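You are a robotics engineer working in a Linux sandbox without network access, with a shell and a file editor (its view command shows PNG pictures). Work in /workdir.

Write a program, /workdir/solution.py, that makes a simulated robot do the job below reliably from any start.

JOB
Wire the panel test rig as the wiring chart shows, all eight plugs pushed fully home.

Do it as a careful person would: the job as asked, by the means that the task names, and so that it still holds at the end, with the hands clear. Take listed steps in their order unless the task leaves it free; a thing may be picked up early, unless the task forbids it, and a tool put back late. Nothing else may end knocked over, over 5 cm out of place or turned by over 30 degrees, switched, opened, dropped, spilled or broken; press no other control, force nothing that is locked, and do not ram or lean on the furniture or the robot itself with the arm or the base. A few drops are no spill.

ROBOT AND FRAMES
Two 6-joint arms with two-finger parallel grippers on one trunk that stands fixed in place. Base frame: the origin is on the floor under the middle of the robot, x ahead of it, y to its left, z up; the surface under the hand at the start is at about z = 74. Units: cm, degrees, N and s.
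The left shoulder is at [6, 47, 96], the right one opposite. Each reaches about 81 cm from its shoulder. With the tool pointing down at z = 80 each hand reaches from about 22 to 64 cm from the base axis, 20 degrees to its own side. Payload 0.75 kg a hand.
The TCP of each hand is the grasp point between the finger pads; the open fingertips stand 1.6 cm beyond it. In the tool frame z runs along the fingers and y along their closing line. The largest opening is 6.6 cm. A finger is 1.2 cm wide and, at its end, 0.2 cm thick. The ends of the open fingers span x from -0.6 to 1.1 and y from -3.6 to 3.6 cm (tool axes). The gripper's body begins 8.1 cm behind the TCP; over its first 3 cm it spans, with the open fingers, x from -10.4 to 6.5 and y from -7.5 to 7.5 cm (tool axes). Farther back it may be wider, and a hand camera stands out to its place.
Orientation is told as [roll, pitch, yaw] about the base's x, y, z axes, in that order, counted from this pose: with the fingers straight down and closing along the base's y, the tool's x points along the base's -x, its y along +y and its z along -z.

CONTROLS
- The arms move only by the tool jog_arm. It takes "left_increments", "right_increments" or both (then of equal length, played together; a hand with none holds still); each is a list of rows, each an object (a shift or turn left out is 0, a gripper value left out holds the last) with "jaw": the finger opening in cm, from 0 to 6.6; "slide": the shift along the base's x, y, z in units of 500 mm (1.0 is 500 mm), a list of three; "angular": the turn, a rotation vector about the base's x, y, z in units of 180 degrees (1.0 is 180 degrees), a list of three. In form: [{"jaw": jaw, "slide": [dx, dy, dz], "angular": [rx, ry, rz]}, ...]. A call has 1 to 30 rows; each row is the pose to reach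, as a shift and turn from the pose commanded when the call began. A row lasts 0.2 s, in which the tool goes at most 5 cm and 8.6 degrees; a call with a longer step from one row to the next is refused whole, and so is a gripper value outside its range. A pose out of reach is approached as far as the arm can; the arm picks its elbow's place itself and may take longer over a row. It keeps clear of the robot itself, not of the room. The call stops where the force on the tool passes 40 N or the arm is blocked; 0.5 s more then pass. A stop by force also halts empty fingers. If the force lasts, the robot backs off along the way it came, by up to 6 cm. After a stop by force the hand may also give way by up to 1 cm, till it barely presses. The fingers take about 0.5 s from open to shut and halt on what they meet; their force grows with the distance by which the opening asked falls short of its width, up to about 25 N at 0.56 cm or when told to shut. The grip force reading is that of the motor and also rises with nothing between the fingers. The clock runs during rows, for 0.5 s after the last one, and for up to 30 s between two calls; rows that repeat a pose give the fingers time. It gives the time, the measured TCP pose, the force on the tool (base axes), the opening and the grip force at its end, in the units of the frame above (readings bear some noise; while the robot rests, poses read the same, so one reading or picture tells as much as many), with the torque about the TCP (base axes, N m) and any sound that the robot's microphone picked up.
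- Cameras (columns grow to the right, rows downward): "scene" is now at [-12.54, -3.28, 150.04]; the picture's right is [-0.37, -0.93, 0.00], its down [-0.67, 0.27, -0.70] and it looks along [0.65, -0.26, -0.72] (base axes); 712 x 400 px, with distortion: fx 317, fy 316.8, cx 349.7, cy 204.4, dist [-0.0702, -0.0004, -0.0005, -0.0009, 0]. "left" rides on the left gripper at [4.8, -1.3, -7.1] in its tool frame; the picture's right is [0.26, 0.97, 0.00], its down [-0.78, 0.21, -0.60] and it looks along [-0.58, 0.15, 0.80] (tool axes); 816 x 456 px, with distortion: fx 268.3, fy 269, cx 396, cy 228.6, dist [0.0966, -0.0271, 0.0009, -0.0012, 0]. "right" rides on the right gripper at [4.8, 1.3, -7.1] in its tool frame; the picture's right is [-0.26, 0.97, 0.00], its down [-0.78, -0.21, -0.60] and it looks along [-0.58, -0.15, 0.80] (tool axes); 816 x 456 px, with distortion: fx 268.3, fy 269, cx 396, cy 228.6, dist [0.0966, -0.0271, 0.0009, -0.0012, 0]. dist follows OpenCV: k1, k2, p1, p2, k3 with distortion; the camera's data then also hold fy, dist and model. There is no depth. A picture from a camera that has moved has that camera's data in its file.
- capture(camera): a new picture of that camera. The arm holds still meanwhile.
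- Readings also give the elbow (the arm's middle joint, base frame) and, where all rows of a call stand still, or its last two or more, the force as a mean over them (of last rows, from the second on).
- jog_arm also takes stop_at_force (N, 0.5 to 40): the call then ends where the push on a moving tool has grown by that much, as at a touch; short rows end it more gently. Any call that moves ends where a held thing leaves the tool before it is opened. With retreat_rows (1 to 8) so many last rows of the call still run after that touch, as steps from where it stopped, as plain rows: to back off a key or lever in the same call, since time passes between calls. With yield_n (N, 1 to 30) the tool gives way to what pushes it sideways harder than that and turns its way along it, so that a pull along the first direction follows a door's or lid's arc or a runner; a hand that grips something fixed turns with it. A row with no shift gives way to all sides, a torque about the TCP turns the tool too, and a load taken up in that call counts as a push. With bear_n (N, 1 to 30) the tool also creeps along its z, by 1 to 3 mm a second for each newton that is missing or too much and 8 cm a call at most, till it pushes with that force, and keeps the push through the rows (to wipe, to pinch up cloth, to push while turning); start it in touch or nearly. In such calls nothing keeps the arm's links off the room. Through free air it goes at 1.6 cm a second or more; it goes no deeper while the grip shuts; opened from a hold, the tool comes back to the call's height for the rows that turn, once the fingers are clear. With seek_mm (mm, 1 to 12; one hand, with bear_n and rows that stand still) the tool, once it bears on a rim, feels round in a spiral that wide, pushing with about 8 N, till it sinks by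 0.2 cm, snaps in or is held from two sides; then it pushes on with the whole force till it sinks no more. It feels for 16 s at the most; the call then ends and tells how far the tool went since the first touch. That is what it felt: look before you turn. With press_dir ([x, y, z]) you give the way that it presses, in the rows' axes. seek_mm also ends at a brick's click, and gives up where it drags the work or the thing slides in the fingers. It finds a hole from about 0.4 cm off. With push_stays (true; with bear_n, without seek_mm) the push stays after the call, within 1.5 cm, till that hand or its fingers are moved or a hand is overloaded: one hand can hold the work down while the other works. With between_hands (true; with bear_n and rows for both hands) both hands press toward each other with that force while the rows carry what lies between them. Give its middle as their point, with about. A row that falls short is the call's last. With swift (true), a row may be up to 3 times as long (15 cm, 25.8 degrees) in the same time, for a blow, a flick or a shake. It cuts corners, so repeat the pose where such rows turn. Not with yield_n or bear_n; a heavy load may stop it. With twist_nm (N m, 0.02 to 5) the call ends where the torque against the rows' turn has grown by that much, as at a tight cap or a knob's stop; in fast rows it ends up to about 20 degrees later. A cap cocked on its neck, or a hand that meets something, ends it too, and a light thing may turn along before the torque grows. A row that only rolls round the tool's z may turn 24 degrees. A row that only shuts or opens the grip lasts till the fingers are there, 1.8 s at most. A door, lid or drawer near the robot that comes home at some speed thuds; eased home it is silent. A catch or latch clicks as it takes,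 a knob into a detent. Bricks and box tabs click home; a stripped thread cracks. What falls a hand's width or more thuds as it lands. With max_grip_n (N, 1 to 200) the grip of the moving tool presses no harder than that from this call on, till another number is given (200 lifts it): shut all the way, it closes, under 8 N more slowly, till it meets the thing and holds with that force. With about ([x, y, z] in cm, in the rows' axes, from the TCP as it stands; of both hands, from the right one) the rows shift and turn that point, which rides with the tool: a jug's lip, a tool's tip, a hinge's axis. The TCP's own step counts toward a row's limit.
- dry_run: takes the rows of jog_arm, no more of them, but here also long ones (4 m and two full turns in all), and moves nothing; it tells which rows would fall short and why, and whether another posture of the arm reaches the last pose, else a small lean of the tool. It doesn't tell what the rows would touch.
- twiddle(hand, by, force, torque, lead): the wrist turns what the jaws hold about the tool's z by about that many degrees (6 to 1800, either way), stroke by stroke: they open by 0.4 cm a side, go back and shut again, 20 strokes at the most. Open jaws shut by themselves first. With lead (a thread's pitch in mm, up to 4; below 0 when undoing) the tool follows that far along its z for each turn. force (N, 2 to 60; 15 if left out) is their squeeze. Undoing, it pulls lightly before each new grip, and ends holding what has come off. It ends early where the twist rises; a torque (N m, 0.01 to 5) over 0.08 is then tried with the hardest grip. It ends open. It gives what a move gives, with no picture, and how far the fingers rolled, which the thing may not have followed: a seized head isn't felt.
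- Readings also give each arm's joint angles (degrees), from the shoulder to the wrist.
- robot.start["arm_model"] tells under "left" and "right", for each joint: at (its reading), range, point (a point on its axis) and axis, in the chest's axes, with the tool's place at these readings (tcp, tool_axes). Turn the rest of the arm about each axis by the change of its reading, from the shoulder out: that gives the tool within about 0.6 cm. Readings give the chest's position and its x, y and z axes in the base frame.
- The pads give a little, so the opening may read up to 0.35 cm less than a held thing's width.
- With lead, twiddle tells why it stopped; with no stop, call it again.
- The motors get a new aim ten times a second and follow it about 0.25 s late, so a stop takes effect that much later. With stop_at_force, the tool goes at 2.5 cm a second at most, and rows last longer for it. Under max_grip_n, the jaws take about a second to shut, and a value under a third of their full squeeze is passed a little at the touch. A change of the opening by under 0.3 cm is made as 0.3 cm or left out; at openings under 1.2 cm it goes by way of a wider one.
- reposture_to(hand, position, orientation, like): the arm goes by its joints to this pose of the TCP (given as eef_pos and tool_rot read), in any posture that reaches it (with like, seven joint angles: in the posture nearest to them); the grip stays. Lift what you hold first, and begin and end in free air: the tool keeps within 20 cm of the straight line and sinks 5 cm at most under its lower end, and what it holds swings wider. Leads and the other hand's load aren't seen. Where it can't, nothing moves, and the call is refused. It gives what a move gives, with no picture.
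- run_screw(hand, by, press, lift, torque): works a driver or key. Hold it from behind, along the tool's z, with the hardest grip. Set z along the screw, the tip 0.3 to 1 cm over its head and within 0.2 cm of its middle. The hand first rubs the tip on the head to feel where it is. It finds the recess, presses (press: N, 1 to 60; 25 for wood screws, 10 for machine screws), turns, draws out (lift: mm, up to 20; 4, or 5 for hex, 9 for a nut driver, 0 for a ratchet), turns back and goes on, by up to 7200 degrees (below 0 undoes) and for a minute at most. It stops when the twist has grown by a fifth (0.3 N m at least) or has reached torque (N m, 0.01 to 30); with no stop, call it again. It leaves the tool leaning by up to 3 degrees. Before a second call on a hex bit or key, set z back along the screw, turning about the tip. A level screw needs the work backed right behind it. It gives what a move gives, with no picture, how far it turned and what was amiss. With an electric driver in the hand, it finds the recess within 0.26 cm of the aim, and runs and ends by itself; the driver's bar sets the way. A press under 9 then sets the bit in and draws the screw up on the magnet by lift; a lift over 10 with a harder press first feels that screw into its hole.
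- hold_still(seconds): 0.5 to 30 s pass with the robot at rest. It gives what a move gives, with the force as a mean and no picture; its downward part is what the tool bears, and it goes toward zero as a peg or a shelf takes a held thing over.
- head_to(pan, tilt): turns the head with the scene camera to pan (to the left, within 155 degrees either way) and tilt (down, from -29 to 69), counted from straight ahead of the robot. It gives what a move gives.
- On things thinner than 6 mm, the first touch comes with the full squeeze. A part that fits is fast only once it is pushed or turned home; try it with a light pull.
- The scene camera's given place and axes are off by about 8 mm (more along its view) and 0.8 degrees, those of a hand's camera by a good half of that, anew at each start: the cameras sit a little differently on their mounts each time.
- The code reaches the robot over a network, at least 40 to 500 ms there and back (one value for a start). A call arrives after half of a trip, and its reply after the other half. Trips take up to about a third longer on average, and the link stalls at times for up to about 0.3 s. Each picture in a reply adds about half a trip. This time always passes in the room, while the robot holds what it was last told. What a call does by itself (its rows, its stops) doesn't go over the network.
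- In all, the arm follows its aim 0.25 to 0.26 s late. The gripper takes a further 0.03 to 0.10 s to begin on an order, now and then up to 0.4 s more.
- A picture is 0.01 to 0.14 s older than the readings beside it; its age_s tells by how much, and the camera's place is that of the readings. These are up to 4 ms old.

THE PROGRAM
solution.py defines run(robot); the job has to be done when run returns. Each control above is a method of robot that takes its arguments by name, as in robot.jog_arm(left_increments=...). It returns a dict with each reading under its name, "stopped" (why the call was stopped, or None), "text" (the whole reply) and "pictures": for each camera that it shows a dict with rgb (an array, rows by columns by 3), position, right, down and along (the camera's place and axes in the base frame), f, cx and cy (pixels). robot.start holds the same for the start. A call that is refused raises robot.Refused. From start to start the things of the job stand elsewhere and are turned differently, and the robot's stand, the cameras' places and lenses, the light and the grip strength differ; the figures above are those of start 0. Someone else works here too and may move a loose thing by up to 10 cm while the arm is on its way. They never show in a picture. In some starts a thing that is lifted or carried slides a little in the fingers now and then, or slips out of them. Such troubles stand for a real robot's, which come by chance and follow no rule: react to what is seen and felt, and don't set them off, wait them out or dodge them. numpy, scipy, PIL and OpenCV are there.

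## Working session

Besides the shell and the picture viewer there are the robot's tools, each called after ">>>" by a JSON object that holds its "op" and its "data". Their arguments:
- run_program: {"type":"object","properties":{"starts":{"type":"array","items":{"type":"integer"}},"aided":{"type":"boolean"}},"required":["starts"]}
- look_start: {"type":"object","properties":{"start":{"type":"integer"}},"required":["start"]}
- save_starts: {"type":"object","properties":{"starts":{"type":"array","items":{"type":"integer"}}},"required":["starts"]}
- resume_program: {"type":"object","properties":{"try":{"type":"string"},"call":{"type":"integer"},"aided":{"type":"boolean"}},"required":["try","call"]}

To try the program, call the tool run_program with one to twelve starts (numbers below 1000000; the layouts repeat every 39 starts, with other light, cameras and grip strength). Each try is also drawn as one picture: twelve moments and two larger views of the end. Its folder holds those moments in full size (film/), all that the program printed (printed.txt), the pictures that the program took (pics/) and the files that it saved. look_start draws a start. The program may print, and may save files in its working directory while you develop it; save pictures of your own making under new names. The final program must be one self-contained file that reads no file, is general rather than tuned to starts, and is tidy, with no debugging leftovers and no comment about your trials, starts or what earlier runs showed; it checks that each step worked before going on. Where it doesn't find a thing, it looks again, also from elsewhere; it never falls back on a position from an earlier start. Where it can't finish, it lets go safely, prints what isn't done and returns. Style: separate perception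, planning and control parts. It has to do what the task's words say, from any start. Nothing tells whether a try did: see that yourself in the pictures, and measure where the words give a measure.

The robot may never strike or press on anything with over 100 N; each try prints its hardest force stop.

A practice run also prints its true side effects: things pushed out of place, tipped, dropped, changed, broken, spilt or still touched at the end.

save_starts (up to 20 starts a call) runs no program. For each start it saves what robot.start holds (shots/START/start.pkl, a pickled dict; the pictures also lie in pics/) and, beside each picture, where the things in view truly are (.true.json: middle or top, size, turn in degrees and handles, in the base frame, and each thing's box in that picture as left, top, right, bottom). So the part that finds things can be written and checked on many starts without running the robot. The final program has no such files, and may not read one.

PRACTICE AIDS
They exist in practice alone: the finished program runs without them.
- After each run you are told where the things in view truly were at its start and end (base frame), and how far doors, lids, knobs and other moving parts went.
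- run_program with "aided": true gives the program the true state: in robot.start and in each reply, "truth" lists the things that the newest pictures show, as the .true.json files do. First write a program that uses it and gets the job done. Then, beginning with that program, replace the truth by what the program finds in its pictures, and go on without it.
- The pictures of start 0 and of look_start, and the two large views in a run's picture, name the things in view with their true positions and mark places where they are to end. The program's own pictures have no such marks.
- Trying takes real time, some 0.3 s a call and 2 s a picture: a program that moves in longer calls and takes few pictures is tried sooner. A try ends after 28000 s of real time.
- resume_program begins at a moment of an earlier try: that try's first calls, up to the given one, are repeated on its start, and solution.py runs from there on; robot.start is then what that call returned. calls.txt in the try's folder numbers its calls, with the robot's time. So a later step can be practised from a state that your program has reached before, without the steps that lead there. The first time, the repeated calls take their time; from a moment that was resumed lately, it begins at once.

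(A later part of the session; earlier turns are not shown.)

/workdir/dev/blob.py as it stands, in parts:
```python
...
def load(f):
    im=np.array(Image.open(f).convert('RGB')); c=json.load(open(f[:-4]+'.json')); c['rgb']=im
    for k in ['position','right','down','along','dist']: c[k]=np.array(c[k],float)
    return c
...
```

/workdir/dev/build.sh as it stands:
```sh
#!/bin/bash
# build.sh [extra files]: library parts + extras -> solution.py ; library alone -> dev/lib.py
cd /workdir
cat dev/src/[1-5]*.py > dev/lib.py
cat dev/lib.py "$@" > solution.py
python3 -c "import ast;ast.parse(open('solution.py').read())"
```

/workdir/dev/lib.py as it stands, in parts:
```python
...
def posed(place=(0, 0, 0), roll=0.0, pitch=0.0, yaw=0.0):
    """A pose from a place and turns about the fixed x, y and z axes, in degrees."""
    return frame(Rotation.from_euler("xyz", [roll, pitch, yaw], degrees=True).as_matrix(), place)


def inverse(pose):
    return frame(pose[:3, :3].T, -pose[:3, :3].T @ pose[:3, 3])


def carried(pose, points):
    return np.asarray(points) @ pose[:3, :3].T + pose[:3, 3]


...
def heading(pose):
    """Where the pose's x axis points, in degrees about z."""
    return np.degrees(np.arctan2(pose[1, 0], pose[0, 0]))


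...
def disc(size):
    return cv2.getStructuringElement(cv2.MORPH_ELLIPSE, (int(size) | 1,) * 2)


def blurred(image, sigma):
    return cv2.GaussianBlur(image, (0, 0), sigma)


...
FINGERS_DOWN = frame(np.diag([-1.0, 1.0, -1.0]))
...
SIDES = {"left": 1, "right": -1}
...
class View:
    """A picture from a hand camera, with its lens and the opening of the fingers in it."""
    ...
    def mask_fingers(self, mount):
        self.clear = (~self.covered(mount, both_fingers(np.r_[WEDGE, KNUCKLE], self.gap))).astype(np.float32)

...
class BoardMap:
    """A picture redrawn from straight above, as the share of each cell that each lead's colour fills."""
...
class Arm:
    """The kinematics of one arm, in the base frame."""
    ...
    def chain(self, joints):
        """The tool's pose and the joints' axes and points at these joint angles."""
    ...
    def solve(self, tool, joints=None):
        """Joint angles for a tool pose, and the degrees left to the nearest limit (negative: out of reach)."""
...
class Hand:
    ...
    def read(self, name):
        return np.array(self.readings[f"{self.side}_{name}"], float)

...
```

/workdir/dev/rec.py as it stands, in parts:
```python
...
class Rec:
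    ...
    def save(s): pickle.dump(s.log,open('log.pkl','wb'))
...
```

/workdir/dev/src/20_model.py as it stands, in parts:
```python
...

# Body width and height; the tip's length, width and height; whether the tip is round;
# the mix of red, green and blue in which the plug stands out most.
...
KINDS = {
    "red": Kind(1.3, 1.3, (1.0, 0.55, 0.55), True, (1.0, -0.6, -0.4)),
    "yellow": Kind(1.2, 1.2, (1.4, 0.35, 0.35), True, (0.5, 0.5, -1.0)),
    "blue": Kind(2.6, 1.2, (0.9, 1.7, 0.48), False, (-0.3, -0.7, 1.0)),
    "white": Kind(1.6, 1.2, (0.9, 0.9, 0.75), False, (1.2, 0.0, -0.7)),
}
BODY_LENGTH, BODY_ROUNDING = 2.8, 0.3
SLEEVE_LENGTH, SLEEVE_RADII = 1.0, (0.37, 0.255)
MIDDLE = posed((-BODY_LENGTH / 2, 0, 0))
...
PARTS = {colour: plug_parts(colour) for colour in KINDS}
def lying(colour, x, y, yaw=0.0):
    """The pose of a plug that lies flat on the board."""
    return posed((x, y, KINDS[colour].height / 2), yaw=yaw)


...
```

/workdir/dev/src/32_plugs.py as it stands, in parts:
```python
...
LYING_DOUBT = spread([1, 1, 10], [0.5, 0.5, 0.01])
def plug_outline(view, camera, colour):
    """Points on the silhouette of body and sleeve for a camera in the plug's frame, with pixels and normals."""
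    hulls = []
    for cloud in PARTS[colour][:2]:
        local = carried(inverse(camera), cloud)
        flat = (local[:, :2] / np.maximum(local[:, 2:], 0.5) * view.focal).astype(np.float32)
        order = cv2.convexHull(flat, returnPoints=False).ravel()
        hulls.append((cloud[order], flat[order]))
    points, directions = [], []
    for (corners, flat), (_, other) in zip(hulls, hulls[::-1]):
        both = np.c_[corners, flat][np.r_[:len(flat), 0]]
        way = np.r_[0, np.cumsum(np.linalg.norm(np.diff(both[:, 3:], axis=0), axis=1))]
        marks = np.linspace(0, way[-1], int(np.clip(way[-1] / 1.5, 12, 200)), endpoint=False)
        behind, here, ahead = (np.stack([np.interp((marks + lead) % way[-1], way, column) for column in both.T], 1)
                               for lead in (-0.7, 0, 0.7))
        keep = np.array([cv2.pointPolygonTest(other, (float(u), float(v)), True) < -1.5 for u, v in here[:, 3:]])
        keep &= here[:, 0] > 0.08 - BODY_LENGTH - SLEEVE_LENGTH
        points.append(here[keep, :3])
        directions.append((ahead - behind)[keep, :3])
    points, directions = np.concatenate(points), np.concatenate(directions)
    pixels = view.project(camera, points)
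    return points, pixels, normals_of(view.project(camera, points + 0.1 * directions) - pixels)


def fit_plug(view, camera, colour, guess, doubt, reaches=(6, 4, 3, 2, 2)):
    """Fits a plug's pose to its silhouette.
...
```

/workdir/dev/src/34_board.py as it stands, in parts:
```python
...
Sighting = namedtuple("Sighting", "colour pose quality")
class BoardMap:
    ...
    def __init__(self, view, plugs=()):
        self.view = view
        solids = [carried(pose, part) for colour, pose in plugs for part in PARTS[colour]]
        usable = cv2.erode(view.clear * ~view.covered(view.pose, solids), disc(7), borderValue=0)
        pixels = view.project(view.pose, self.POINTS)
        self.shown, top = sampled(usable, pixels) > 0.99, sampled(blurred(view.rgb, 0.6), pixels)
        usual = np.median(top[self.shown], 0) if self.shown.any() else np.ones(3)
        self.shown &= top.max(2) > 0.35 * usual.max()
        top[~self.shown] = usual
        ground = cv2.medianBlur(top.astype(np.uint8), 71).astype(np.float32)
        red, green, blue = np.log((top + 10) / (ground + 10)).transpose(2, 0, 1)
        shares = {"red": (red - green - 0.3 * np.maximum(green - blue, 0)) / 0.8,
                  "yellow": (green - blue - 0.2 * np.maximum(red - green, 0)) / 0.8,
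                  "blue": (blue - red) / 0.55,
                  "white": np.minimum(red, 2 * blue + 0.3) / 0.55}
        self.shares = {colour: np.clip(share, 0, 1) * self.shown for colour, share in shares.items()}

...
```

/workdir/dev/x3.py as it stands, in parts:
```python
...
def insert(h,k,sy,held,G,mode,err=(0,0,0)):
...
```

View /workdir/view/a.png

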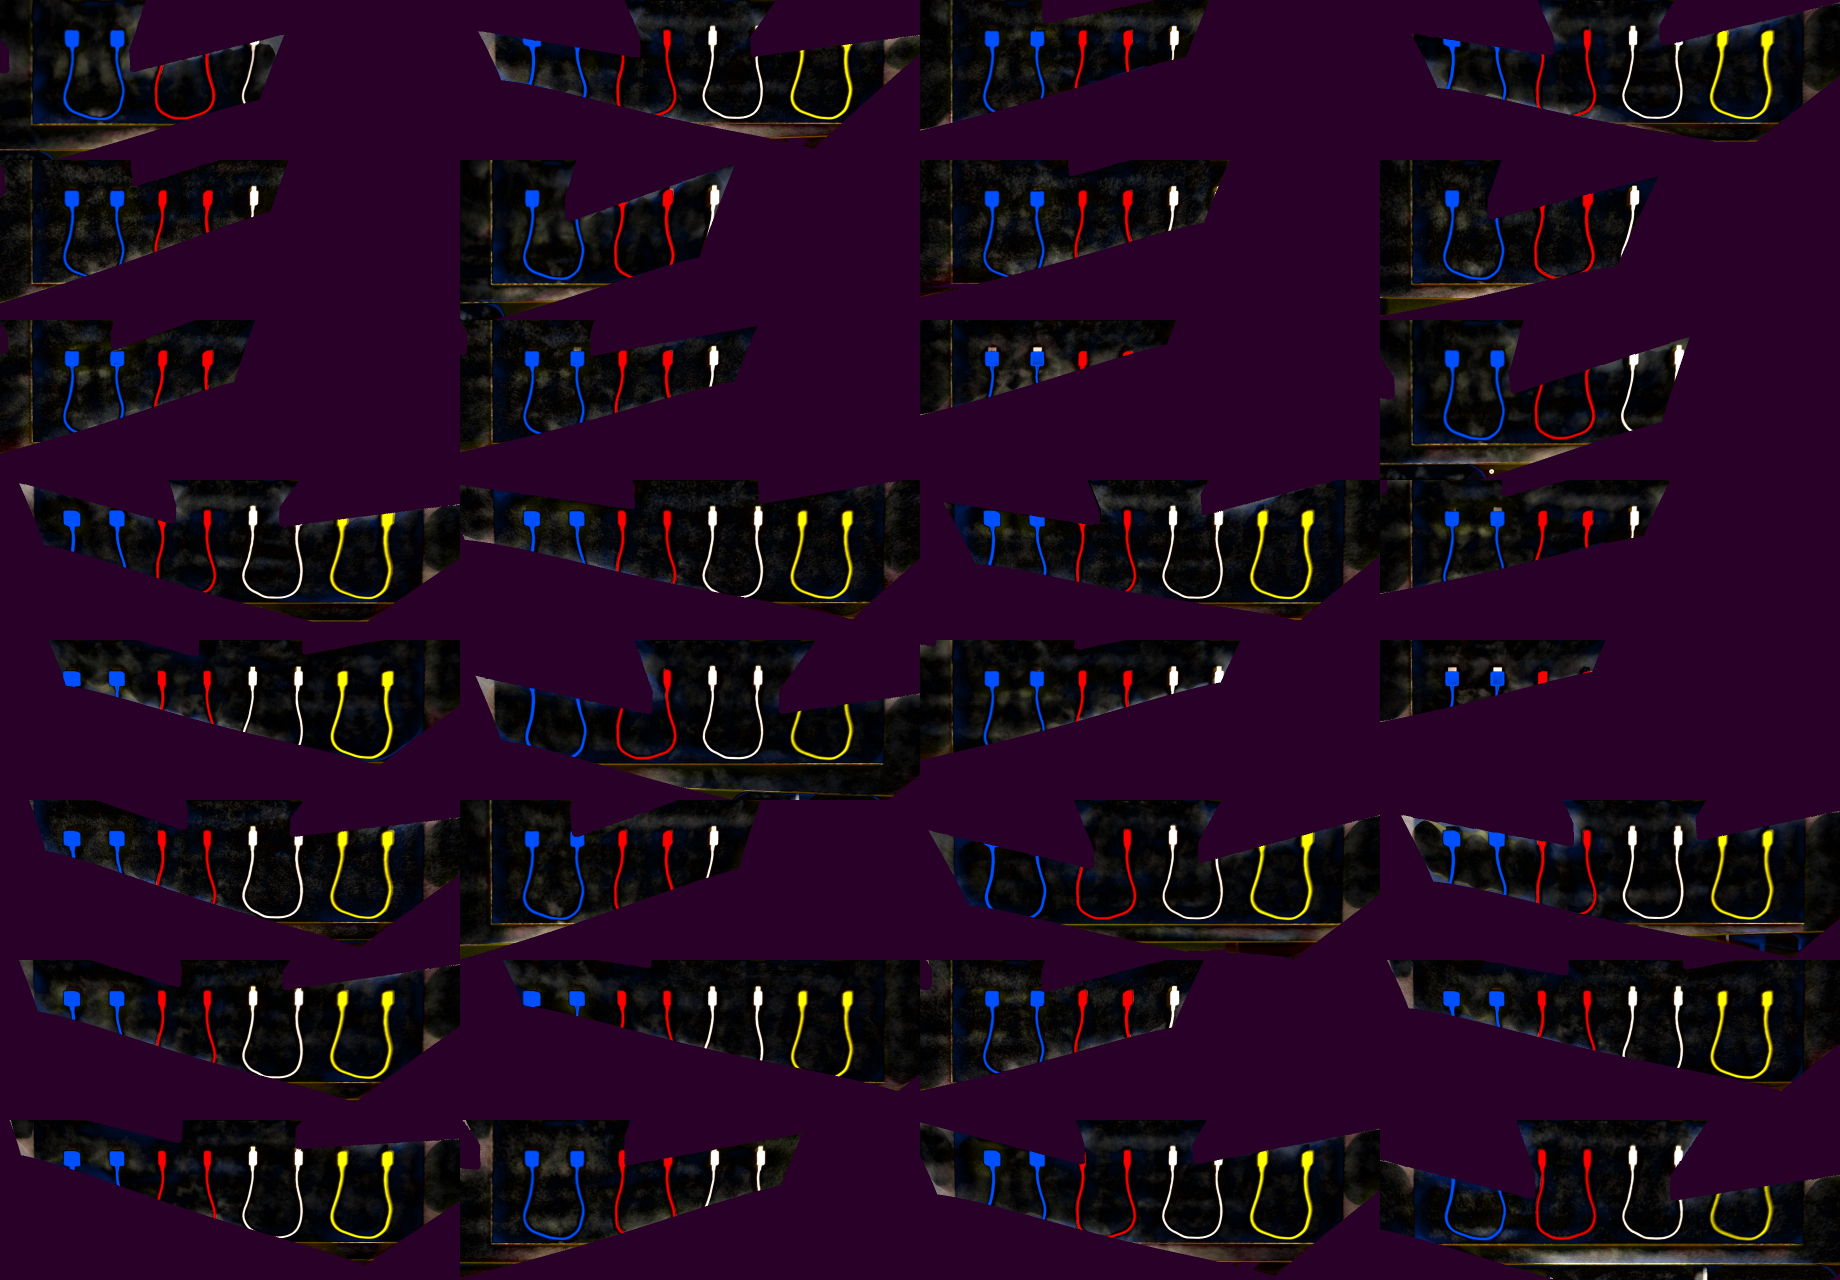

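```bash
cd /workdir && python3 - <<'EOF'
p='/workdir/dev/src/32_plugs.py'; s=open(p).read()
s=s.replace("for cloud in PARTS[colour][:2]:","for cloud in PARTS[colour]:")
s=s.replace("for (corners, flat), (_, other) in zip(hulls, hulls[::-1]):","for corners, flat in hulls[:2]:")
s=s.replace('''        keep = np.array([cv2.pointPolygonTest(other, (float(u), float(v)), True) < -1.5 for u, v in here[:, 3:]])
        keep &= here[:, 0] > 0.08 - BODY_LENGTH - SLEEVE_LENGTH
''','''        keep = here[:, 0] > 0.08 - BODY_LENGTH - SLEEVE_LENGTH
        for other in (other for _, other in hulls if other is not flat):
            keep &= [cv2.pointPolygonTest(other, (float(u), float(v)), True) < -1.5 for u, v in here[:, 3:]]
''')
open(p,'w').write(s)
p='/workdir/dev/src/34_board.py'; s=open(p).read()
a=s.index('        shares = {"red"')
s=s[:a]+'''        shares = {"red": red - green - 0.3 * np.maximum(green - blue, 0),
                  "yellow": green - blue - 0.2 * np.maximum(red - green, 0),
                  "blue": (blue - red) / 0.7,
                  "white": np.expm1(np.minimum(red, 1.5 * blue + 0.1))}
        self.shares = {colour: np.maximum(share, 0) * self.shown for colour, share in shares.items()}

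    def stencil(self, colour, spot, yaw, half):
        """The cells that a plug with its middle at a spot fills (1), and those ahead of its tip (-1)."""
        pose = lying(colour, *spot[:2], yaw) @ inverse(MIDDLE)
        body, sleeve, tip = PARTS[colour]
        cable = np.array(list(itertools.product((0, 1.8), (-0.2, 0.2), (-0.3, 0.0))))
        eye, canvas = self.view.pose[:3, 3], np.zeros((2 * half + 1,) * 2, np.float32)
        for cloud, value in ((cable + [KINDS[colour].tip[0] + 0.3, 0, 0], -1), (tip, 0.5 * (colour == "white")),
                             (body[::5], 1), (sleeve[::4], 1), (cable - [BODY_LENGTH + SLEEVE_LENGTH + 1.8, 0, 0], 1)):
            rays = carried(pose, cloud) - eye
            cells = (eye + rays * (spot[2] - eye[2]) / rays[:, 2:] - spot)[:, 1::-1] / self.CELL + half
            cv2.fillConvexPoly(canvas, cv2.convexHull(np.round(cells * 8).astype(np.int32)), value, shift=3)
        return canvas

    def best_match(self, colour, row, column):
        """The pose in which a plug best explains the colour about a cell, and the share of it that is in view."""
        half, slack = 52, 12
        spot, size = self.POINTS[row, column], 2 * (half + slack) + 1
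        share, shown = (np.pad(layer, half + slack)[row:row + size, column:column + size].astype(np.float32)
                        for layer in (self.shares[colour], self.shown))
        evidence = (np.minimum(share / blurred(share, 2.5)[size // 2, size // 2], 1) * 2 - 1) * shown
        matches = []
        for yaw in range(0, 360, 12):
            stencil = self.stencil(colour, spot, yaw, half)
            scores = cv2.matchTemplate(evidence, stencil, cv2.TM_CCORR)
            down, right = np.unravel_index(scores.argmax(), scores.shape)
            in_view = shown[down:, right:][:len(stencil), :len(stencil)][stencil > 0].mean()
            matches.append((scores.max(), *(spot[:2] + (np.array([down, right]) - slack) * self.CELL), yaw, in_view))
        _, x, y, yaw, in_view = max(matches)
        return lying(colour, x, y, yaw) @ inverse(MIDDLE), in_view

    def plugs(self, colour):
        """The plugs of one colour that lie in view."""
        kernel = disc(12).astype(np.float32)
        fullness = cv2.filter2D(self.shares[colour], -1, kernel / kernel.sum())
        found = []
        for _ in range(5):
            row, column = np.unravel_index(fullness.argmax(), fullness.shape)
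            if fullness[row, column] < 0.45:
                break
            guess, in_view = self.best_match(colour, row, column)
            pose, quality = fit_plug(self.view, self.view.pose, colour, guess, LYING_DOUBT, (4, 3, 2, 2))
            fullness[np.linalg.norm(self.POINTS - self.POINTS[row, column], axis=2) < 1.2] = 0
            if quality > 0.6 and in_view > 0.85:
                found.append(Sighting(colour, pose, quality))
                local = np.abs(carried(inverse(pose @ MIDDLE), self.POINTS))
                fullness[(local[..., 0] < 2.8) & (local[..., 1] < KINDS[colour].width / 2 + 0.7)] = 0
        return found


'''
open(p,'w').write(s)
EOF
dev/build.sh && python3 dev/t13.py | cut -c1-230
```

```text
0 l 0.1 0.5  b(0.2,0.1,1,0.94) b(0.2,-0.1,-1,0.95)
1 r 0.1 0.6  r(-0.0,0.0,1,0.97) w(0.1,-0.1,-2,0.90)
1 l 0.1 0.5  r(0.0,0.0,0,1.00) r(0.0,0.0,0,0.64) b(0.2,0.0,1,0.95) b(0.2,-0.0,0,0.95) w(0.1,-0.0,1,1.00)
2 r 0.1 0.7  r(-0.1,-0.0,-0,0.97) y(-0.1,0.2,-0,1.00) w(-0.0,0.0,0,0.63)
5 l 0.1 0.4  r(0.0,0.0,0,1.00) r(-0.0,0.0,-0,0.75) b(0.2,0.1,1,0.95) b(0.2,0.0,-0,0.98) w(0.0,0.1,-0,0.96)
6 l 0.1 0.7  r(0.1,0.1,1,1.00) b(0.3,-0.0,-0,0.92)
7 l 0.1 0.4  r(0.0,0.0,0,1.00) r(-0.0,0.0,-0,0.61) b(0.2,0.1,1,0.95) b(0.2,-0.0,-0,0.98) w(0.1,0.1,0,0.96)
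8 l 0.0 0.5  b(0.3,0.0,0,0.95) !!w(-2.7,0.1,173,0.91)
9 l 0.1 0.5  r(-0.0,0.1,-0,1.00) r(0.0,0.0,-0,1.00) b(0.2,0.0,1,0.96) b(0.1,-0.0,-1,0.96)
10 l 0.1 0.5  r(0.0,0.1,0,1.00) b(0.2,0.0,0,0.95) b(0.1,-0.0,-0,0.98) w(0.1,0.1,0,0.98)
11 l 0.1 0.3  b(0.1,0.0,0,1.00) b(0.1,-0.0,-0,1.00)
13 l 0.1 0.7  b(0.3,0.0,0,0.94) b(0.2,-0.0,-1,0.94)
14 r 0.1 0.8  r(-0.0,-0.0,-0,1.00) y(-0.0,0.1,-0,1.00) b(0.0,-0.1,0,0.99) !!b(-2.8,-0.0,180,0.89) w(0.2,0.0,0,0.61)
16 r 0.1 0.8  r(-0.1,-0.0,-0,1.00) r(-0.0,0.0,1,0.85) y(-0.0,0.1,-1,1.00) y(-0.0,0.0,-1,1.00) b(0.1,-0.1,-0,0.98) b(0.1,-0.0,0,0.84) w(0.2,-0.1,-1,0.97)
17 r 0.1 0.8  r(-0.1,-0.0,-0,1.00) y(0.0,0.1,-0,1.00) y(-0.0,0.1,-0,1.00) w(0.1,0.0,0,0.62)
17 l 0.1 0.4  r(0.0,0.1,0,1.00) r(0.0,-0.0,-1,0.94) b(0.1,0.0,0,0.98) b(0.1,-0.0,-1,1.00) w(0.0,0.1,0,0.98)
21 r 0.0 0.7  r(-0.0,-0.0,0,0.98) r(-0.0,0.0,0,0.98) y(0.0,0.1,-0,1.00) y(0.0,0.1,0,1.00) b(0.1,-0.0,-0,0.99) w(0.1,-0.1,-1,0.89) w(0.0,0.1,1,0.78)
23 r 0.1 0.5  r(-0.0,0.0,0,1.00) w(0.1,0.0,0,0.61) w(0.3,-0.1,-2,0.97)
24 l 0.1 0.4  r(0.0,0.0,-0,1.00) r(-0.1,-0.0,-1,0.93) b(0.2,0.1,2,0.95) b(0.2,0.0,-0,0.95) w(0.0,0.1,0,1.00)
25 l 0.1 0.3  b(0.1,0.0,-0,0.73) b(0.1,-0.0,0,1.00)
26 r 0.1 0.8  r(0.0,-0.0,-0,1.00) r(-0.0,-0.0,0,0.66) y(0.0,0.1,0,1.00) b(0.1,-0.1,0,1.00) b(0.2,-0.1,-0,0.91) w(0.1,-0.1,-2,0.98)
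28 l 0.0 0.6  r(-0.0,0.1,-0,1.00) r(-0.1,0.0,0,0.70) b(0.1,0.0,0,0.97) w(0.0,0.1,-0,0.98)
29 r 0.1 0.8  r(-0.1,0.0,0,0.91) y(0.0,0.1,0,1.00) w(0.2,-0.1,-1,0.70)
30 r 0.1 1.0  r(-0.1,0.0,1,1.00) !!y(-2.8,0.2,176,0.94) b(0.1,-0.0,-0,0.97) w(0.3,-0.0,-0,0.94) w(-0.1,0.0,-0,0.62)
32 r 0.1 0.8  r(-0.1,-0.0,0,0.98) r(-0.1,-0.0,1,0.72) y(-0.1,0.1,-0,1.00) y(0.0,0.1,-1,1.00) b(0.1,-0.1,0,0.97) b(0.1,-0.0,1,0.97) w(0.2,-0.2,-3,0.76)
33 r 0.1 0.7  r(0.0,-0.0,0,0.96) r(-0.0,0.0,1,1.00) y(-0.1,0.0,-1,1.00) y(-0.1,-0.0,-1,0.95) b(0.1,-0.1,0,0.93) w(0.2,-0.0,-1,0.98) w(0.1,0.0,1,0.62)
33 l 0.1 0.6  r(0.0,0.1,0,1.00) r(-0.0,0.0,0,1.00) b(0.3,0.0,0,0.93) b(0.3,-0.1,-2,0.96) w(0.0,0.0,0,1.00) w(0.1,0.0,0,1.00)
34 r 0.1 0.7  r(0.0,-0.0,0,0.63) r(-0.0,0.0,0,1.00) y(-0.0,0.1,-0,1.00) y(0.0,0.1,-0,1.00) b(0.1,0.0,0,1.00) b(0.1,0.0,0,0.97) w(0.2,-0.2,-3,0.90) w(0.1,0.0,0,0.62)
35 r 0.1 0.7  r(-0.0,-0.0,-0,0.70) r(-0.1,-0.0,-0,1.00) y(-0.0,0.1,0,1.00) !!y(-2.8,0.2,176,0.89) b(0.1,-0.1,-0,0.99) b(0.1,-0.0,0,0.94) w(0.1,0.0,1,0.62)
35 l 0.1 0.7  r(-0.6,-0.2,-2,0.70) b(0.2,0.1,1,0.97) b(0.2,0.0,0,0.97)
37 r 0.1 0.7  r(-0.0,-0.0,-0,0.97) y(-0.0,0.1,-1,1.00) b(0.1,-0.1,-0,1.00) w(0.2,-0.0,-1,0.61)
38 r 0.1 0.6  r(-0.1,-0.0,-1,1.00) r(-0.1,0.0,1,1.00) w(0.2,-0.1,-1,0.88)
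38 l 0.1 0.6  b(0.4,0.1,1,0.92) b(0.3,-0.1,-2,0.93)
```

```bash
cd /workdir && python3 - <<'EOF'
p='/workdir/dev/src/32_plugs.py'; s=open(p).read()
s=s.replace("for cloud in PARTS[colour]:","for cloud in PARTS[colour][:3 if colour == \"white\" else 2]:")
s=s.replace("for corners, flat in hulls[:2]:","for corners, flat in hulls:")
open(p,'w').write(s)
EOF
dev/build.sh; cat > dev/t14.py <<'EOF'
import sys,glob,pickle,time,json; sys.path.insert(0,'dev')
from lib import *
from PIL import Image
np.set_printoptions(suppress=True,precision=2,linewidth=220)
ims=[]
for s,side,pose,mount in pickle.load(open('dev/shotposes.pkl','rb')):
  for S,SD,k in [(6,'l','blue'),(14,'r','blue'),(30,'r','yellow'),(2,'r','white'),(2,'r','yellow'),(8,'l','white')]:
    if (s,side[0])!=(S,SD): continue
    st=pickle.load(open(f'shots/{s}/start.pkl','rb')); v=View(st['pictures'][side],6.6); v.pose=pose; v.mask_fingers(mount)
    M=BoardMap(v); kernel = disc(12).astype(np.float32); f = cv2.filter2D(M.shares[k], -1, kernel / kernel.sum())
    for _ in range(2):
        r,c=np.unravel_index(f.argmax(), f.shape); g,iv=M.best_match(k,r,c); p,q=fit_plug(v,v.pose,k,g,LYING_DOUBT,(4,3,2,2))
        print(s,k,f[r,c],M.POINTS[r,c],g[:2,3],heading(g),iv,p[:2,3],heading(p),q)
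        f[max(r-30,0):r+30,max(c-30,0):c+30]=0
        sh=np.pad(M.shares[k],64)[r:r+129,c:c+129]; sn=np.pad(M.shown,64)[r:r+129,c:c+129]
        mid=(g@MIDDLE)[:3,3]; stn=np.pad(M.stencil(k,M.POINTS[r,c],heading(g),52),12); d=np.round((mid-M.POINTS[r,c])[:2]*10).astype(int); stn=np.roll(stn,d,(0,1))
        im=np.stack([np.clip(sh,0,1)*255,(stn+1)*60,(~sn)*150],-1).astype(np.uint8)[::-1,::-1]; ims.append(cv2.resize(im,None,fx=2,fy=2))
Image.fromarray(np.vstack([np.hstack(ims[i:i+6]) for i in range(0,12,6)])).save('view/a.png')
EOF
python3 dev/t14.py
```

```text
2 white 1.1917157 [-6.9 -4.7  0.5] [-6.4 -4.6] 0.0 1.0 [-6.51 -4.46] 0.11378479644234135 0.6595744680851063
2 white 0.80052584 [ -9.  -13.8   0.5] [ -9.08 -13.43] 156.0 0.284153 [ -8.95 -13.43] 157.55761218107503 0.4
2 yellow 1.1640986 [ -7.3 -22.5   0.5] [ -9.37 -22.11] 168.0 0.75123763 [ -9.28 -22.29] 176.1441128397185 0.9428571428571428
2 yellow 1.1313196 [ -8.6 -31.4   0.5] [ -6.6 -31.3] 0.0 1.0 [ -6.5  -31.34] -0.528862145337911 1.0
6 blue 1.1471963 [-7.2 31.8  0.5] [-6.5 31.5] 0.0 1.0 [-6.46 31.48] 0.20753611077339754 0.9361702127659575
6 blue 0.5173314 [-23.8  25.    0.5] [-24.63  24.67] -108.00000000000001 1.0 [-24.86  24.77] -110.18241309948237 0.11688311688311688
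8 white 1.2094592 [-7.  -5.1  0.5] [-9.17 -4.31] 168.0 0.94206774 [-9.15 -4.35] 172.92222939220386 0.6774193548387096
8 white 0.413771 [-10.1  -4.7   0.5] [-10.27  -4.11] 168.0 1.0 [-10.21  -4.07] 167.51759662258033 0.3770491803278688
14 blue 1.2544806 [-7.1 32.3  0.5] [-6.5 31.4] 0.0 1.0 [-6.46 31.43] -0.016360164280580215 0.9655172413793104
14 blue 1.240628 [-7.  22.6  0.5] [-9.27 22.79] 168.0 0.8500428 [-9.12 22.77] 171.69415560448923 0.4788732394366197
30 yellow 1.1320747 [ -7.4 -31.5   0.5] [ -9.37 -31.11] 168.0 0.8656331 [ -9.26 -31.32] 175.4161426961015 0.9166666666666666
30 yellow 1.1047162 [ -7.9 -22.5   0.5] [ -9.27 -22.79] -168.0 0.50542 [ -9.07 -22.81] -168.7079158474663 0.84
```

View /workdir/view/a.png

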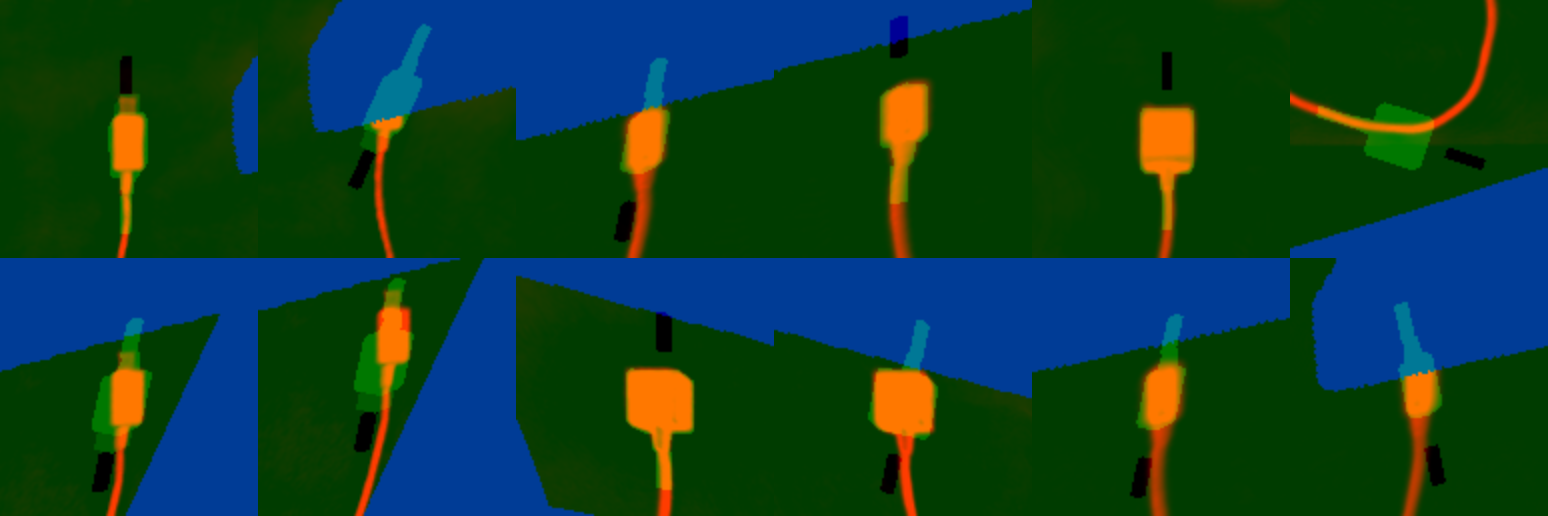

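```bash
cd /workdir && python3 - <<'EOF'
p='/workdir/dev/src/34_board.py'; s=open(p).read()
s=s.replace('''"""The cells that a plug with its middle at a spot fills (1), and those ahead of its tip (-1)."""''','''"""The cells that a plug with its middle at a spot fills, with the first piece of its cable."""''')
s=s.replace('''        for cloud, value in ((cable + [KINDS[colour].tip[0] + 0.3, 0, 0], -1), (tip, 0.5 * (colour == "white")),
                             (body[::5], 1), (sleeve[::4], 1), (cable - [BODY_LENGTH + SLEEVE_LENGTH + 1.8, 0, 0], 1)):
''','''        for cloud, value in ((tip, 0.5 * KINDS[colour].pale), (body[::5], 1), (sleeve[::4], 1), (cable, 2)):
''')
s=s.replace('''cable = np.array(list(itertools.product((0, 1.8), (-0.2, 0.2), (-0.3, 0.0))))''','''cable = np.array(list(itertools.product((-2.2, 0), (-0.1, 0.1), (-0.1, 0)))) - [BODY_LENGTH + SLEEVE_LENGTH, 0, 0]''')
s=s.replace("[size // 2, size // 2], 1) * 2 - 1) * shown","[size // 2, size // 2], 1) - 0.35) * shown")
s=s.replace("fullness[row, column] < 0.45","fullness[row, column] < 0.5")
open(p,'w').write(s)
p='/workdir/dev/src/32_plugs.py'; s=open(p).read()
s=s.replace('[:3 if colour == "white" else 2]','[:3 if KINDS[colour].pale else 2]')
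open(p,'w').write(s)
p='/workdir/dev/src/20_model.py'; s=open(p).read()
a=s.index('# Body width and height'); b=s.index('BODY_LENGTH, BODY_ROUNDING')
s=s[:a]+'''# Body width and height; the tip's length, width and height; whether the tip is round; the mix of
# red, green and blue in which the plug stands out most; whether the tip stands out in it as well.
Kind = namedtuple("Kind", "width height tip round mix pale")
KINDS = {
    "red": Kind(1.3, 1.3, (1.0, 0.55, 0.55), True, (1.0, -0.6, -0.4), False),
    "yellow": Kind(1.2, 1.2, (1.4, 0.35, 0.35), True, (0.5, 0.5, -1.0), False),
    "blue": Kind(2.6, 1.2, (0.9, 1.7, 0.48), False, (-0.3, -0.7, 1.0), False),
    "white": Kind(1.6, 1.2, (0.9, 0.9, 0.75), False, (1.3, 0.0, -0.95), True),
}
'''+s[b:]
open(p,'w').write(s)
EOF
dev/build.sh && python3 dev/t13.py | cut -c1-230
```

```text
0 l 0.1 0.2  b(0.0,0.0,1,0.96) b(-0.0,-0.0,-0,0.94)
1 r 0.1 0.5  r(-0.0,0.0,1,0.98) w(-0.0,-0.0,-1,0.92)
1 l 0.1 0.3  r(0.0,0.0,0,1.00) r(0.0,0.0,-0,0.70) b(-0.0,0.0,1,0.86) b(0.0,-0.0,-0,0.91) w(0.0,-0.0,0,0.99)
2 r 0.1 0.6  r(-0.0,-0.0,-0,1.00) y(-0.0,0.1,-1,1.00) y(-0.0,0.2,-1,1.00) w(-0.0,0.0,-0,0.67)
5 l 0.1 0.3  r(-0.0,0.0,-0,1.00) r(-0.0,0.0,-1,0.79) b(0.0,0.1,1,0.88) b(0.0,0.0,-0,0.93) w(-0.0,0.1,-0,0.89)
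6 l 0.1 0.5  r(0.0,0.1,0,1.00) b(0.0,-0.0,0,0.94)
7 l 0.1 0.3  r(-0.0,0.0,-0,1.00) r(-0.0,0.0,-0,0.73) b(-0.0,0.1,1,0.88) b(-0.0,0.0,-0,1.00) w(-0.0,0.1,-0,0.97)
8 l 0.1 0.4  r(0.1,0.0,0,1.00) b(-0.0,0.0,0,0.83) w(0.0,-0.0,-1,0.98)
9 l 0.1 0.4  r(-0.0,0.1,-0,1.00) r(-0.0,0.0,-0,1.00) b(0.0,0.0,1,0.94) b(0.0,-0.0,-0,0.97)
10 l 0.1 0.3  r(0.0,0.1,0,1.00) r(0.0,0.0,0,0.67) b(-0.0,0.0,1,0.91) b(0.0,-0.0,0,0.98) w(0.1,0.1,1,0.97)
11 l 0.1 0.3  b(-0.0,0.0,0,1.00) b(-0.0,-0.0,-0,0.99)
13 l 0.1 0.4  b(-0.0,0.0,0,0.86) b(-0.0,-0.0,-0,0.91)
14 r 0.1 0.7  r(0.0,-0.0,-0,1.00) y(-0.0,0.1,-0,1.00) b(0.0,-0.1,0,0.97) b(0.0,-0.0,-0,0.92) w(-0.0,0.0,0,0.68)
16 r 0.1 0.6  r(-0.0,-0.0,-0,1.00) r(-0.0,0.1,2,0.89) y(-0.0,0.1,-1,1.00) y(-0.0,0.0,-1,1.00) b(0.0,-0.1,0,0.97) b(0.0,-0.0,0,0.80) w(0.0,-0.0,-1,0.94) w(0.0,0.0,-0,0.64)
17 r 0.1 0.7  r(-0.0,-0.0,-0,1.00) y(0.0,0.1,-1,1.00) y(-0.0,0.1,-0,1.00) b(-0.0,-0.1,-0,0.96) w(-0.0,-0.0,-1,0.71) w(-0.0,0.0,-0,0.75)
17 l 0.1 0.3  r(-0.0,0.1,-0,1.00) r(-0.0,-0.0,-1,0.98) b(-0.0,0.0,0,0.93) b(-0.0,-0.0,-0,0.97) w(0.0,0.1,-0,0.94)
21 r 0.0 0.7  r(-0.0,-0.0,0,1.00) r(-0.0,0.0,0,1.00) y(-0.0,0.1,0,1.00) y(-0.0,0.1,0,1.00) b(0.0,-0.0,0,0.97) w(-0.0,-0.0,-1,0.75) w(0.0,0.1,1,0.79)
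23 r 0.1 0.4  r(-0.0,0.0,0,1.00) w(-0.1,0.0,-0,0.68) w(-0.1,-0.0,-1,0.92)
24 l 0.1 0.4  r(-0.0,0.0,-0,1.00) r(-0.0,-0.0,-1,0.94) b(-0.0,0.1,1,0.88) b(0.0,-0.0,-0,0.93) w(-0.0,0.1,-0,0.99)
25 l 0.1 0.3  b(0.0,0.0,0,0.75) b(0.0,-0.0,0,1.00)
26 r 0.1 0.6  r(-0.0,-0.0,-0,1.00) r(-0.0,-0.0,0,0.74) y(-0.0,0.1,0,1.00) y(-0.0,0.0,-1,1.00) b(0.0,-0.1,-0,0.95) b(0.0,-0.1,-0,0.96) w(-0.0,-0.1,-1,0.95)
28 l 0.1 0.4  r(-0.0,0.1,-0,1.00) r(-0.0,0.0,-0,0.72) b(-0.0,0.0,0,0.91) w(-0.0,0.1,-0,0.95)
29 r 0.1 0.5  r(-0.1,-0.0,-0,1.00) y(0.0,0.1,1,1.00) w(-0.1,-0.0,-1,0.72)
30 r 0.1 0.6  r(-0.0,0.0,1,1.00) y(-0.0,0.0,-1,1.00) b(0.2,-0.0,-0,0.96) b(0.0,-0.0,-0,0.96) w(-0.0,-0.0,-0,0.71) w(-0.0,-0.0,-0,0.91)
32 r 0.1 0.6  r(-0.0,-0.0,0,1.00) r(-0.0,0.0,1,0.89) y(0.0,0.0,-0,1.00) y(0.0,0.1,-1,1.00) b(0.0,-0.1,-0,0.99) b(-0.0,-0.0,0,0.94) w(0.0,-0.0,-0,0.70) w(0.1,0.0,1,0.61)
33 r 0.1 0.4  r(0.0,0.0,1,0.96) r(-0.0,0.0,1,1.00) y(-0.0,0.0,-1,1.00) y(-0.0,-0.0,-1,0.95) b(0.0,-0.1,0,0.97) b(0.0,-0.1,-0,0.97) w(0.0,-0.0,-0,0.96) w(-0.0,0.0,-0,0.65)
33 l 0.1 0.4  r(0.0,0.0,0,1.00) r(-0.0,0.0,0,1.00) b(0.0,0.0,0,0.87) b(0.0,-0.0,-0,0.87) w(0.0,0.0,0,0.97)
34 r 0.1 0.5  r(-0.0,0.0,0,0.70) r(-0.0,0.0,0,1.00) y(0.0,0.1,-0,1.00) y(-0.0,0.1,-0,1.00) b(0.0,0.0,0,0.99) b(0.0,0.0,0,0.97) w(-0.0,-0.1,-1,0.94) w(0.0,0.0,0,0.65)
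35 r 0.1 0.6  r(-0.0,-0.0,0,0.79) r(-0.0,-0.0,-0,1.00) y(-0.0,0.1,0,1.00) y(-0.0,0.1,-0,1.00) b(0.0,-0.1,-0,0.96) b(0.0,-0.1,-0,0.92) w(-0.0,0.0,0,0.63)
35 l 0.1 0.6  r(-0.2,-0.2,-2,0.92) b(-0.0,0.1,1,0.98) b(-0.0,0.0,0,0.87) w(0.0,-0.1,1,0.86) w(-0.0,-0.2,1,0.79)
37 r 0.0 0.6  r(-0.0,-0.0,-0,1.00) y(-0.0,0.1,-0,1.00) y(-0.0,0.1,-1,1.00) b(0.0,-0.1,0,0.97) b(0.2,-0.1,-0,0.98) w(-0.0,0.0,-0,0.64)
38 r 0.1 0.6  r(-0.1,-0.0,-0,1.00) r(-0.0,0.0,1,0.97) w(-0.1,-0.0,-1,0.81)
38 l 0.0 0.6  b(0.0,0.0,0,0.90) w(-0.0,-0.2,-0,1.00)
```

```bash
cd /workdir && sed -i 's/quality > 0.6 and in_view/quality > 0.5 and in_view/' dev/src/34_board.py && python3 - <<'EOF'
import sys,pickle,time; sys.path.insert(0,'dev')
from lib import *
np.set_printoptions(suppress=True,precision=2,linewidth=220)
st=pickle.load(open('shots/0/start.pkl','rb'))
print(st['arm_model']['right'])
A=Arm(st,'right'); p,ax,pt=A.chain(np.zeros(6)); print(p,ax,pt,np.degrees(A.limits),sep='\n')
t=time.time()
for i in range(100): A.solve(posed((45,-10,78),pitch=-20)@FINGERS_DOWN)
print((time.time()-t)/100)
for s in (5,11,30):
    st=pickle.load(open(f'shots/{s}/start.pkl','rb')); print(st['chest position'],st['chest axes'],st['arm_model']['right']['point'][:2], st['right_eef_pos'],st['left_eef_pos'])
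EOF
grep -n "dry_run" -r runs/*/printed.txt runs/*/calls.txt | head -5; grep -rn "robot itself\|self" runs/*/printed.txt | head
```

```text
{'at': [50.45, 9.26, 0.0, 72.18, 0.08, 99.79, 50.08], 'range': [[-175.0, 175.0], [-104.0, 70.0], [0.0, 0.0], [2.0, 178.0], [-175.0, 175.0], [-105.0, 126.0], [-175.0, 175.0]], 'point': [[6.0, -47.0, -4.8], [6.0, -47.0, 0.0], [6.0, -47.0, 0.0], [12.82, -38.75, 28.65], [25.41, -23.5, 31.63], [31.71, -15.87, 33.12], [31.55, -16.04, 22.65]], 'axis': [[0.0, 0.0, 1.0], [-0.771, 0.6368, 0.0], [0.0, 0.0, 0.0], [-0.771, 0.6368, 0.0], [0.6297, 0.7625, 0.1489], [-0.7712, 0.6366, 0.0014], [-0.0147, -0.0156, -0.9998]], 'slides': [False, False, False, False, False, False, False], 'tcp': [31.42, -16.18, 13.15], 'tool_axes': [[-0.9999, -0.0057, 0.014], [-0.0059, 0.9999, -0.0155], [-0.0139, -0.0156, -0.9998]]}
[[  1.    -0.    -0.    11.94]
 [  0.     1.     0.   -46.98]
 [  0.    -0.     1.   175.99]
 [  0.     0.     0.     1.  ]]
[[ 0.  0.  1.]
 [ 0.  1.  0.]
 [ 0.  1. -0.]
 [-0.  0.  1.]
 [ 0.  1. -0.]
 [-0.  0.  1.]]
[[  5.99 -46.99  91.21]
 [  5.99 -46.99  96.01]
 [ 11.94 -47.   126.01]
 [ 11.94 -46.99 146.01]
 [ 11.94 -46.99 156.01]
 [ 11.95 -46.99 166.49]]
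[[-175.  175.]
 [-104.   70.]
 [   2.  178.]
 [-175.  175.]
 [-105.  126.]
 [-175.  175.]]
0.001100773811340332
[-0.01, -0.02, 96.0] [[1.0, 0.0, 0.0], [0.0, 1.0, 0.0], [0.0, 0.0, 1.0]] [[6.0, -47.0, -4.81], [6.0, -47.0, 0.0]] [33.97, -9.1, 97.37] [31.44, 16.2, 103.38]
[0.0, 0.0, 96.0] [[1.0, 0.0, 0.0], [0.0, 1.0, 0.0], [0.0, 0.0, 1.0]] [[6.0, -47.0, -4.81], [6.0, -47.0, 0.0]] [34.27, -7.96, 100.3] [31.35, 16.5, 103.64]
[-0.0, 0.02, 96.0] [[1.0, 0.0, 0.0], [0.0, 1.0, 0.0], [0.0, 0.0, 1.0]] [[6.0, -47.0, -4.81], [6.0, -47.0, 0.0]] [37.09, -19.07, 101.81] [27.23, 10.02, 108.52]
```

```bash
cd /workdir && python3 - <<'EOF'
import sys,pickle,time,glob; sys.path.insert(0,'dev')
from lib import *
np.set_printoptions(suppress=True,precision=1,linewidth=220)
for f in sorted(glob.glob('runs/*/log.pkl')):
    L=pickle.load(open(f,'rb')); n=0
    for name,kw,o in L:
        if name!='jog_arm': continue
        side='left' if 'left_increments' in kw else 'right'
        lines=[l for l in o['text'].split('\n') if 'reach' in l or 'short' in l]
        T=posed(o[f'{side}_eef_pos'],*o[f'{side}_tool_rot'])@FINGERS_DOWN; w=carried(T,[0,0,-20]); r=np.hypot(w[0]-6,w[1]-47*SIDES[side])
        if (lines or r>55) and n<7: n+=1; print(f,side,round(r,1),round(w[2],1),o[f'{side}_joint angles'],[l[:260] for l in lines])
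EOF
```

```text
Traceback (most recent call last):
  File "<stdin>", line 6, in <module>
ValueError: not enough values to unpack (expected 3, got 2)
```

```bash
cd /workdir && python3 - <<'EOF'
import sys,pickle,time,glob; sys.path.insert(0,'dev')
from lib import *
np.set_printoptions(suppress=True,precision=1,linewidth=220)
for f in sorted(glob.glob('runs/*/log.pkl')):
    L=pickle.load(open(f,'rb')); n=0
    for e in L:
        if len(e)!=3: continue
        name,kw,o=e
        if name!='jog_arm': continue
        side='left' if 'left_increments' in kw else 'right'
        lines=[l for l in o['text'].split('\n') if 'reach' in l or 'short' in l]
        T=posed(o[f'{side}_eef_pos'],*o[f'{side}_tool_rot'])@FINGERS_DOWN; w=carried(T,[0,0,-20]); r=np.hypot(w[0]-6,w[1]-47*SIDES[side])
        if (lines or r>55) and n<7: n+=1; print(f,side,round(r,1),round(w[2],1),o[f'{side}_joint angles'],[l[:260] for l in lines])
EOF
```

```text
runs/009_start37/log.pkl right 60.4 98.7 [54.7, 72.6, 0.0, 18.5, -18.5, 79.3, 57.1] ['right hand out of reach, approached as far as the arm can: row 5 (row 5: joint 2 at its end (1 is at the shoulder); short by 1.0 cm and 0.0 degrees)']
runs/009_start37/log.pkl right 60.2 98.1 [54.3, 71.0, 0.0, 22.9, -18.6, 76.1, 57.7] ['right hand out of reach, approached as far as the arm can: row 2 (row 2: joint 2 at its end (1 is at the shoulder); short by 0.4 cm and 0.0 degrees)']
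runs/009_start37/log.pkl right 60.2 98.0 [54.2, 70.9, 0.0, 23.4, -18.6, 76.0, 57.6] ['right hand out of reach, approached as far as the arm can: row 2 (row 2: joint 2 at its end (1 is at the shoulder); short by 0.4 cm and 1.0 degrees)']
runs/009_start37/log.pkl right 60.3 98.5 [54.2, 71.7, 0.0, 20.7, -18.6, 77.7, 57.3] ['right hand out of reach, approached as far as the arm can: row 2 (row 2: joint 2 at its end (1 is at the shoulder); short by 0.4 cm and 1.0 degrees)']
runs/009_start37/log.pkl right 60.3 98.1 [54.1, 71.4, 0.0, 22.2, -18.6, 77.3, 57.3] ['right hand out of reach, approached as far as the arm can: row 2 (row 2: joint 2 at its end (1 is at the shoulder); short by 0.4 cm and 1.0 degrees)']
runs/009_start37/log.pkl right 60.4 98.3 [54.1, 72.0, 0.0, 20.5, -18.5, 77.9, 57.1] ['right hand out of reach, approached as far as the arm can: row 1 (row 1: joint 2 at its end (1 is at the shoulder); short by 0.5 cm and 0.0 degrees)']
runs/009_start37/log.pkl right 60.3 98.3 [54.1, 72.0, 0.0, 20.5, -18.5, 77.9, 57.1] ['right hand out of reach, approached as far as the arm can: row 1 (row 1: joint 2 at its end (1 is at the shoulder); short by 0.3 cm and 0.0 degrees)']
```

```bash
cd /workdir && python3 - <<'EOF'
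import sys,pickle,time; sys.path.insert(0,'dev')
from lib import *
np.set_printoptions(suppress=True,precision=1,linewidth=220)
st=pickle.load(open('shots/0/start.pkl','rb'))
A=Arm(st,'right')
for pitch in (0,20,30,40):
  for y in (-12,-8,-6,-4,-2,0,2):
    T=posed((50,y,77),pitch=-pitch)@FINGERS_DOWN; w=carried(T,[0,0,-20]); j,m=A.solve(T)
    print(pitch,y,round(np.hypot(w[0]-6,w[1]+47),1),round(w[2],1),np.degrees(j),round(m,1))
EOF
grep -n "reach" runs/*/printed.txt | head -5
```

```text
0 -12 56.2 97.0 [38.5 56.2 54.9  0.  68.9 38.4] 13.8
0 -8 58.8 97.0 [41.5 64.1 39.1  0.  76.9 41.5] 5.9
0 -6 60.1 97.0 [43.  71.  25.   0.  84.  42.9] -1.0
0 -4 61.5 97.0 [44.3 83.2  0.5  0.  95.9 44.3] -90.0
0 -2 62.9 97.0 [45.6 84.7 -2.5  0.  96.5 45.6] -90.0
0 0 64.4 97.0 [46.9 86.2 -5.5  0.  94.  46.8] -90.0
0 2 65.9 97.0 [48.1 70.7 25.8  0.  80.4 48. ] -90.0
20 -12 51.0 95.8 [ 43.3  46.8  76.4 -19.8  43.7  56. ] 23.2
20 -8 53.9 95.8 [ 46.4  52.1  65.7 -18.9  49.7  57. ] 17.9
20 -6 55.3 95.8 [ 47.8  55.2  59.3 -18.4  53.2  57.2] 14.8
20 -4 56.8 95.8 [ 49.1  59.   51.7 -17.9  57.2  57.2] 11.0
20 -2 58.4 95.8 [ 50.4  63.6  42.4 -17.3  62.1  56.9] 6.4
20 0 59.9 95.8 [ 51.6  70.6  28.3 -16.6  69.3  55.9] -0.6
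20 2 61.5 95.8 [ 52.8  82.9   3.3 -15.7  81.4  53.3] -90.0
30 -12 48.8 94.3 [ 45.8  44.9  83.8 -38.   35.6  74.1] 25.1
30 -8 51.7 94.3 [ 48.9  49.7  73.8 -34.8  41.2  72.3] 20.3
30 -6 53.3 94.3 [ 50.3  52.5  68.  -33.3  44.4  71.3] 17.5
30 -4 54.8 94.3 [ 51.6  55.7  61.5 -31.9  47.8  70.2] 14.3
30 -2 56.4 94.3 [ 52.9  59.4  53.9 -30.5  51.7  68.9] 10.6
30 0 58.0 94.3 [ 54.1  63.9  44.6 -29.   56.4  67.1] 6.1
30 2 59.6 94.3 [ 55.2  70.5  31.2 -27.4  62.9  64.5] -0.5
40 -12 46.9 92.3 [ 48.3  44.6  89.5 -62.2  32.8  98.5] 25.4
40 -8 49.9 92.3 [ 51.4  49.1  79.8 -55.5  37.5  92.9] 20.9
40 -6 51.5 92.3 [ 52.7  51.7  74.3 -52.6  40.1  90.1] 18.3
40 -4 53.1 92.3 [ 54.1  54.5  68.3 -49.8  42.9  87.4] 15.5
40 -2 54.7 92.3 [ 55.3  57.8  61.5 -47.1  46.1  84.6] 12.2
40 0 56.4 92.3 [ 56.4  61.6  53.5 -44.6  49.7  81.6] 8.4
40 2 58.1 92.3 [ 57.5  66.4  43.6 -42.   54.1  78.1] 3.6
runs/004_start0/printed.txt:145:right hand out of reach, approached as far as the arm can: row 1 (row 1: joint 2 at its end (1 is at the shoulder); short by 2.4 cm and 1.0 degrees)
runs/004_start0/printed.txt:168:right hand out of reach, approached as far as the arm can: row 1 (row 1: joint 2 at its end (1 is at the shoulder); short by 2.6 cm and 5.0 degrees)
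runs/009_start37/printed.txt:54:#75 push None [ 1.01 -0.32 -0.08 -1.66  8.34  3.38] [-4.9 -5.1 -1.4] [ 0.02 -0.06 -0.05] 1.2 ['right hand out of reach, approached as far as the arm can: row 2 (row 2: joint 2 at its end (1 is at the shoulder); short by 0.4 cm and 0.0 degrees)', "right joints allow a turn about the tool's z of: [110.0, -230.0]"]
runs/009_start37/printed.txt:58:#78 push None [ 1.78 -0.88  0.04 -1.05  8.39  4.03] [ 2.9  4.3 -0.6] [ 0.01  0.05 -0.05] 1.2 ['right hand out of reach, approached as far as the arm can: row 2 (row 2: joint 2 at its end (1 is at the shoulder); short by 0.4 cm and 0.0 degrees)', "right joints allow a turn about the tool's z of: [110.0, -230.0]"]
runs/009_start37/printed.txt:62:#81 push None [ 1.36 -0.68  0.02 -0.96  8.16  3.73] [-1.8 -0.4 -0.2] [-0.03 -0.02 -0.08] 1.2 ['right hand out of reach, approached as far as the arm can: row 2 (row 2: joint 2 at its end (1 is at the shoulder); short by 0.4 cm and 0.0 degrees)', "right joints allow a turn about the tool's z of: [110.0, -230.0]"]
```

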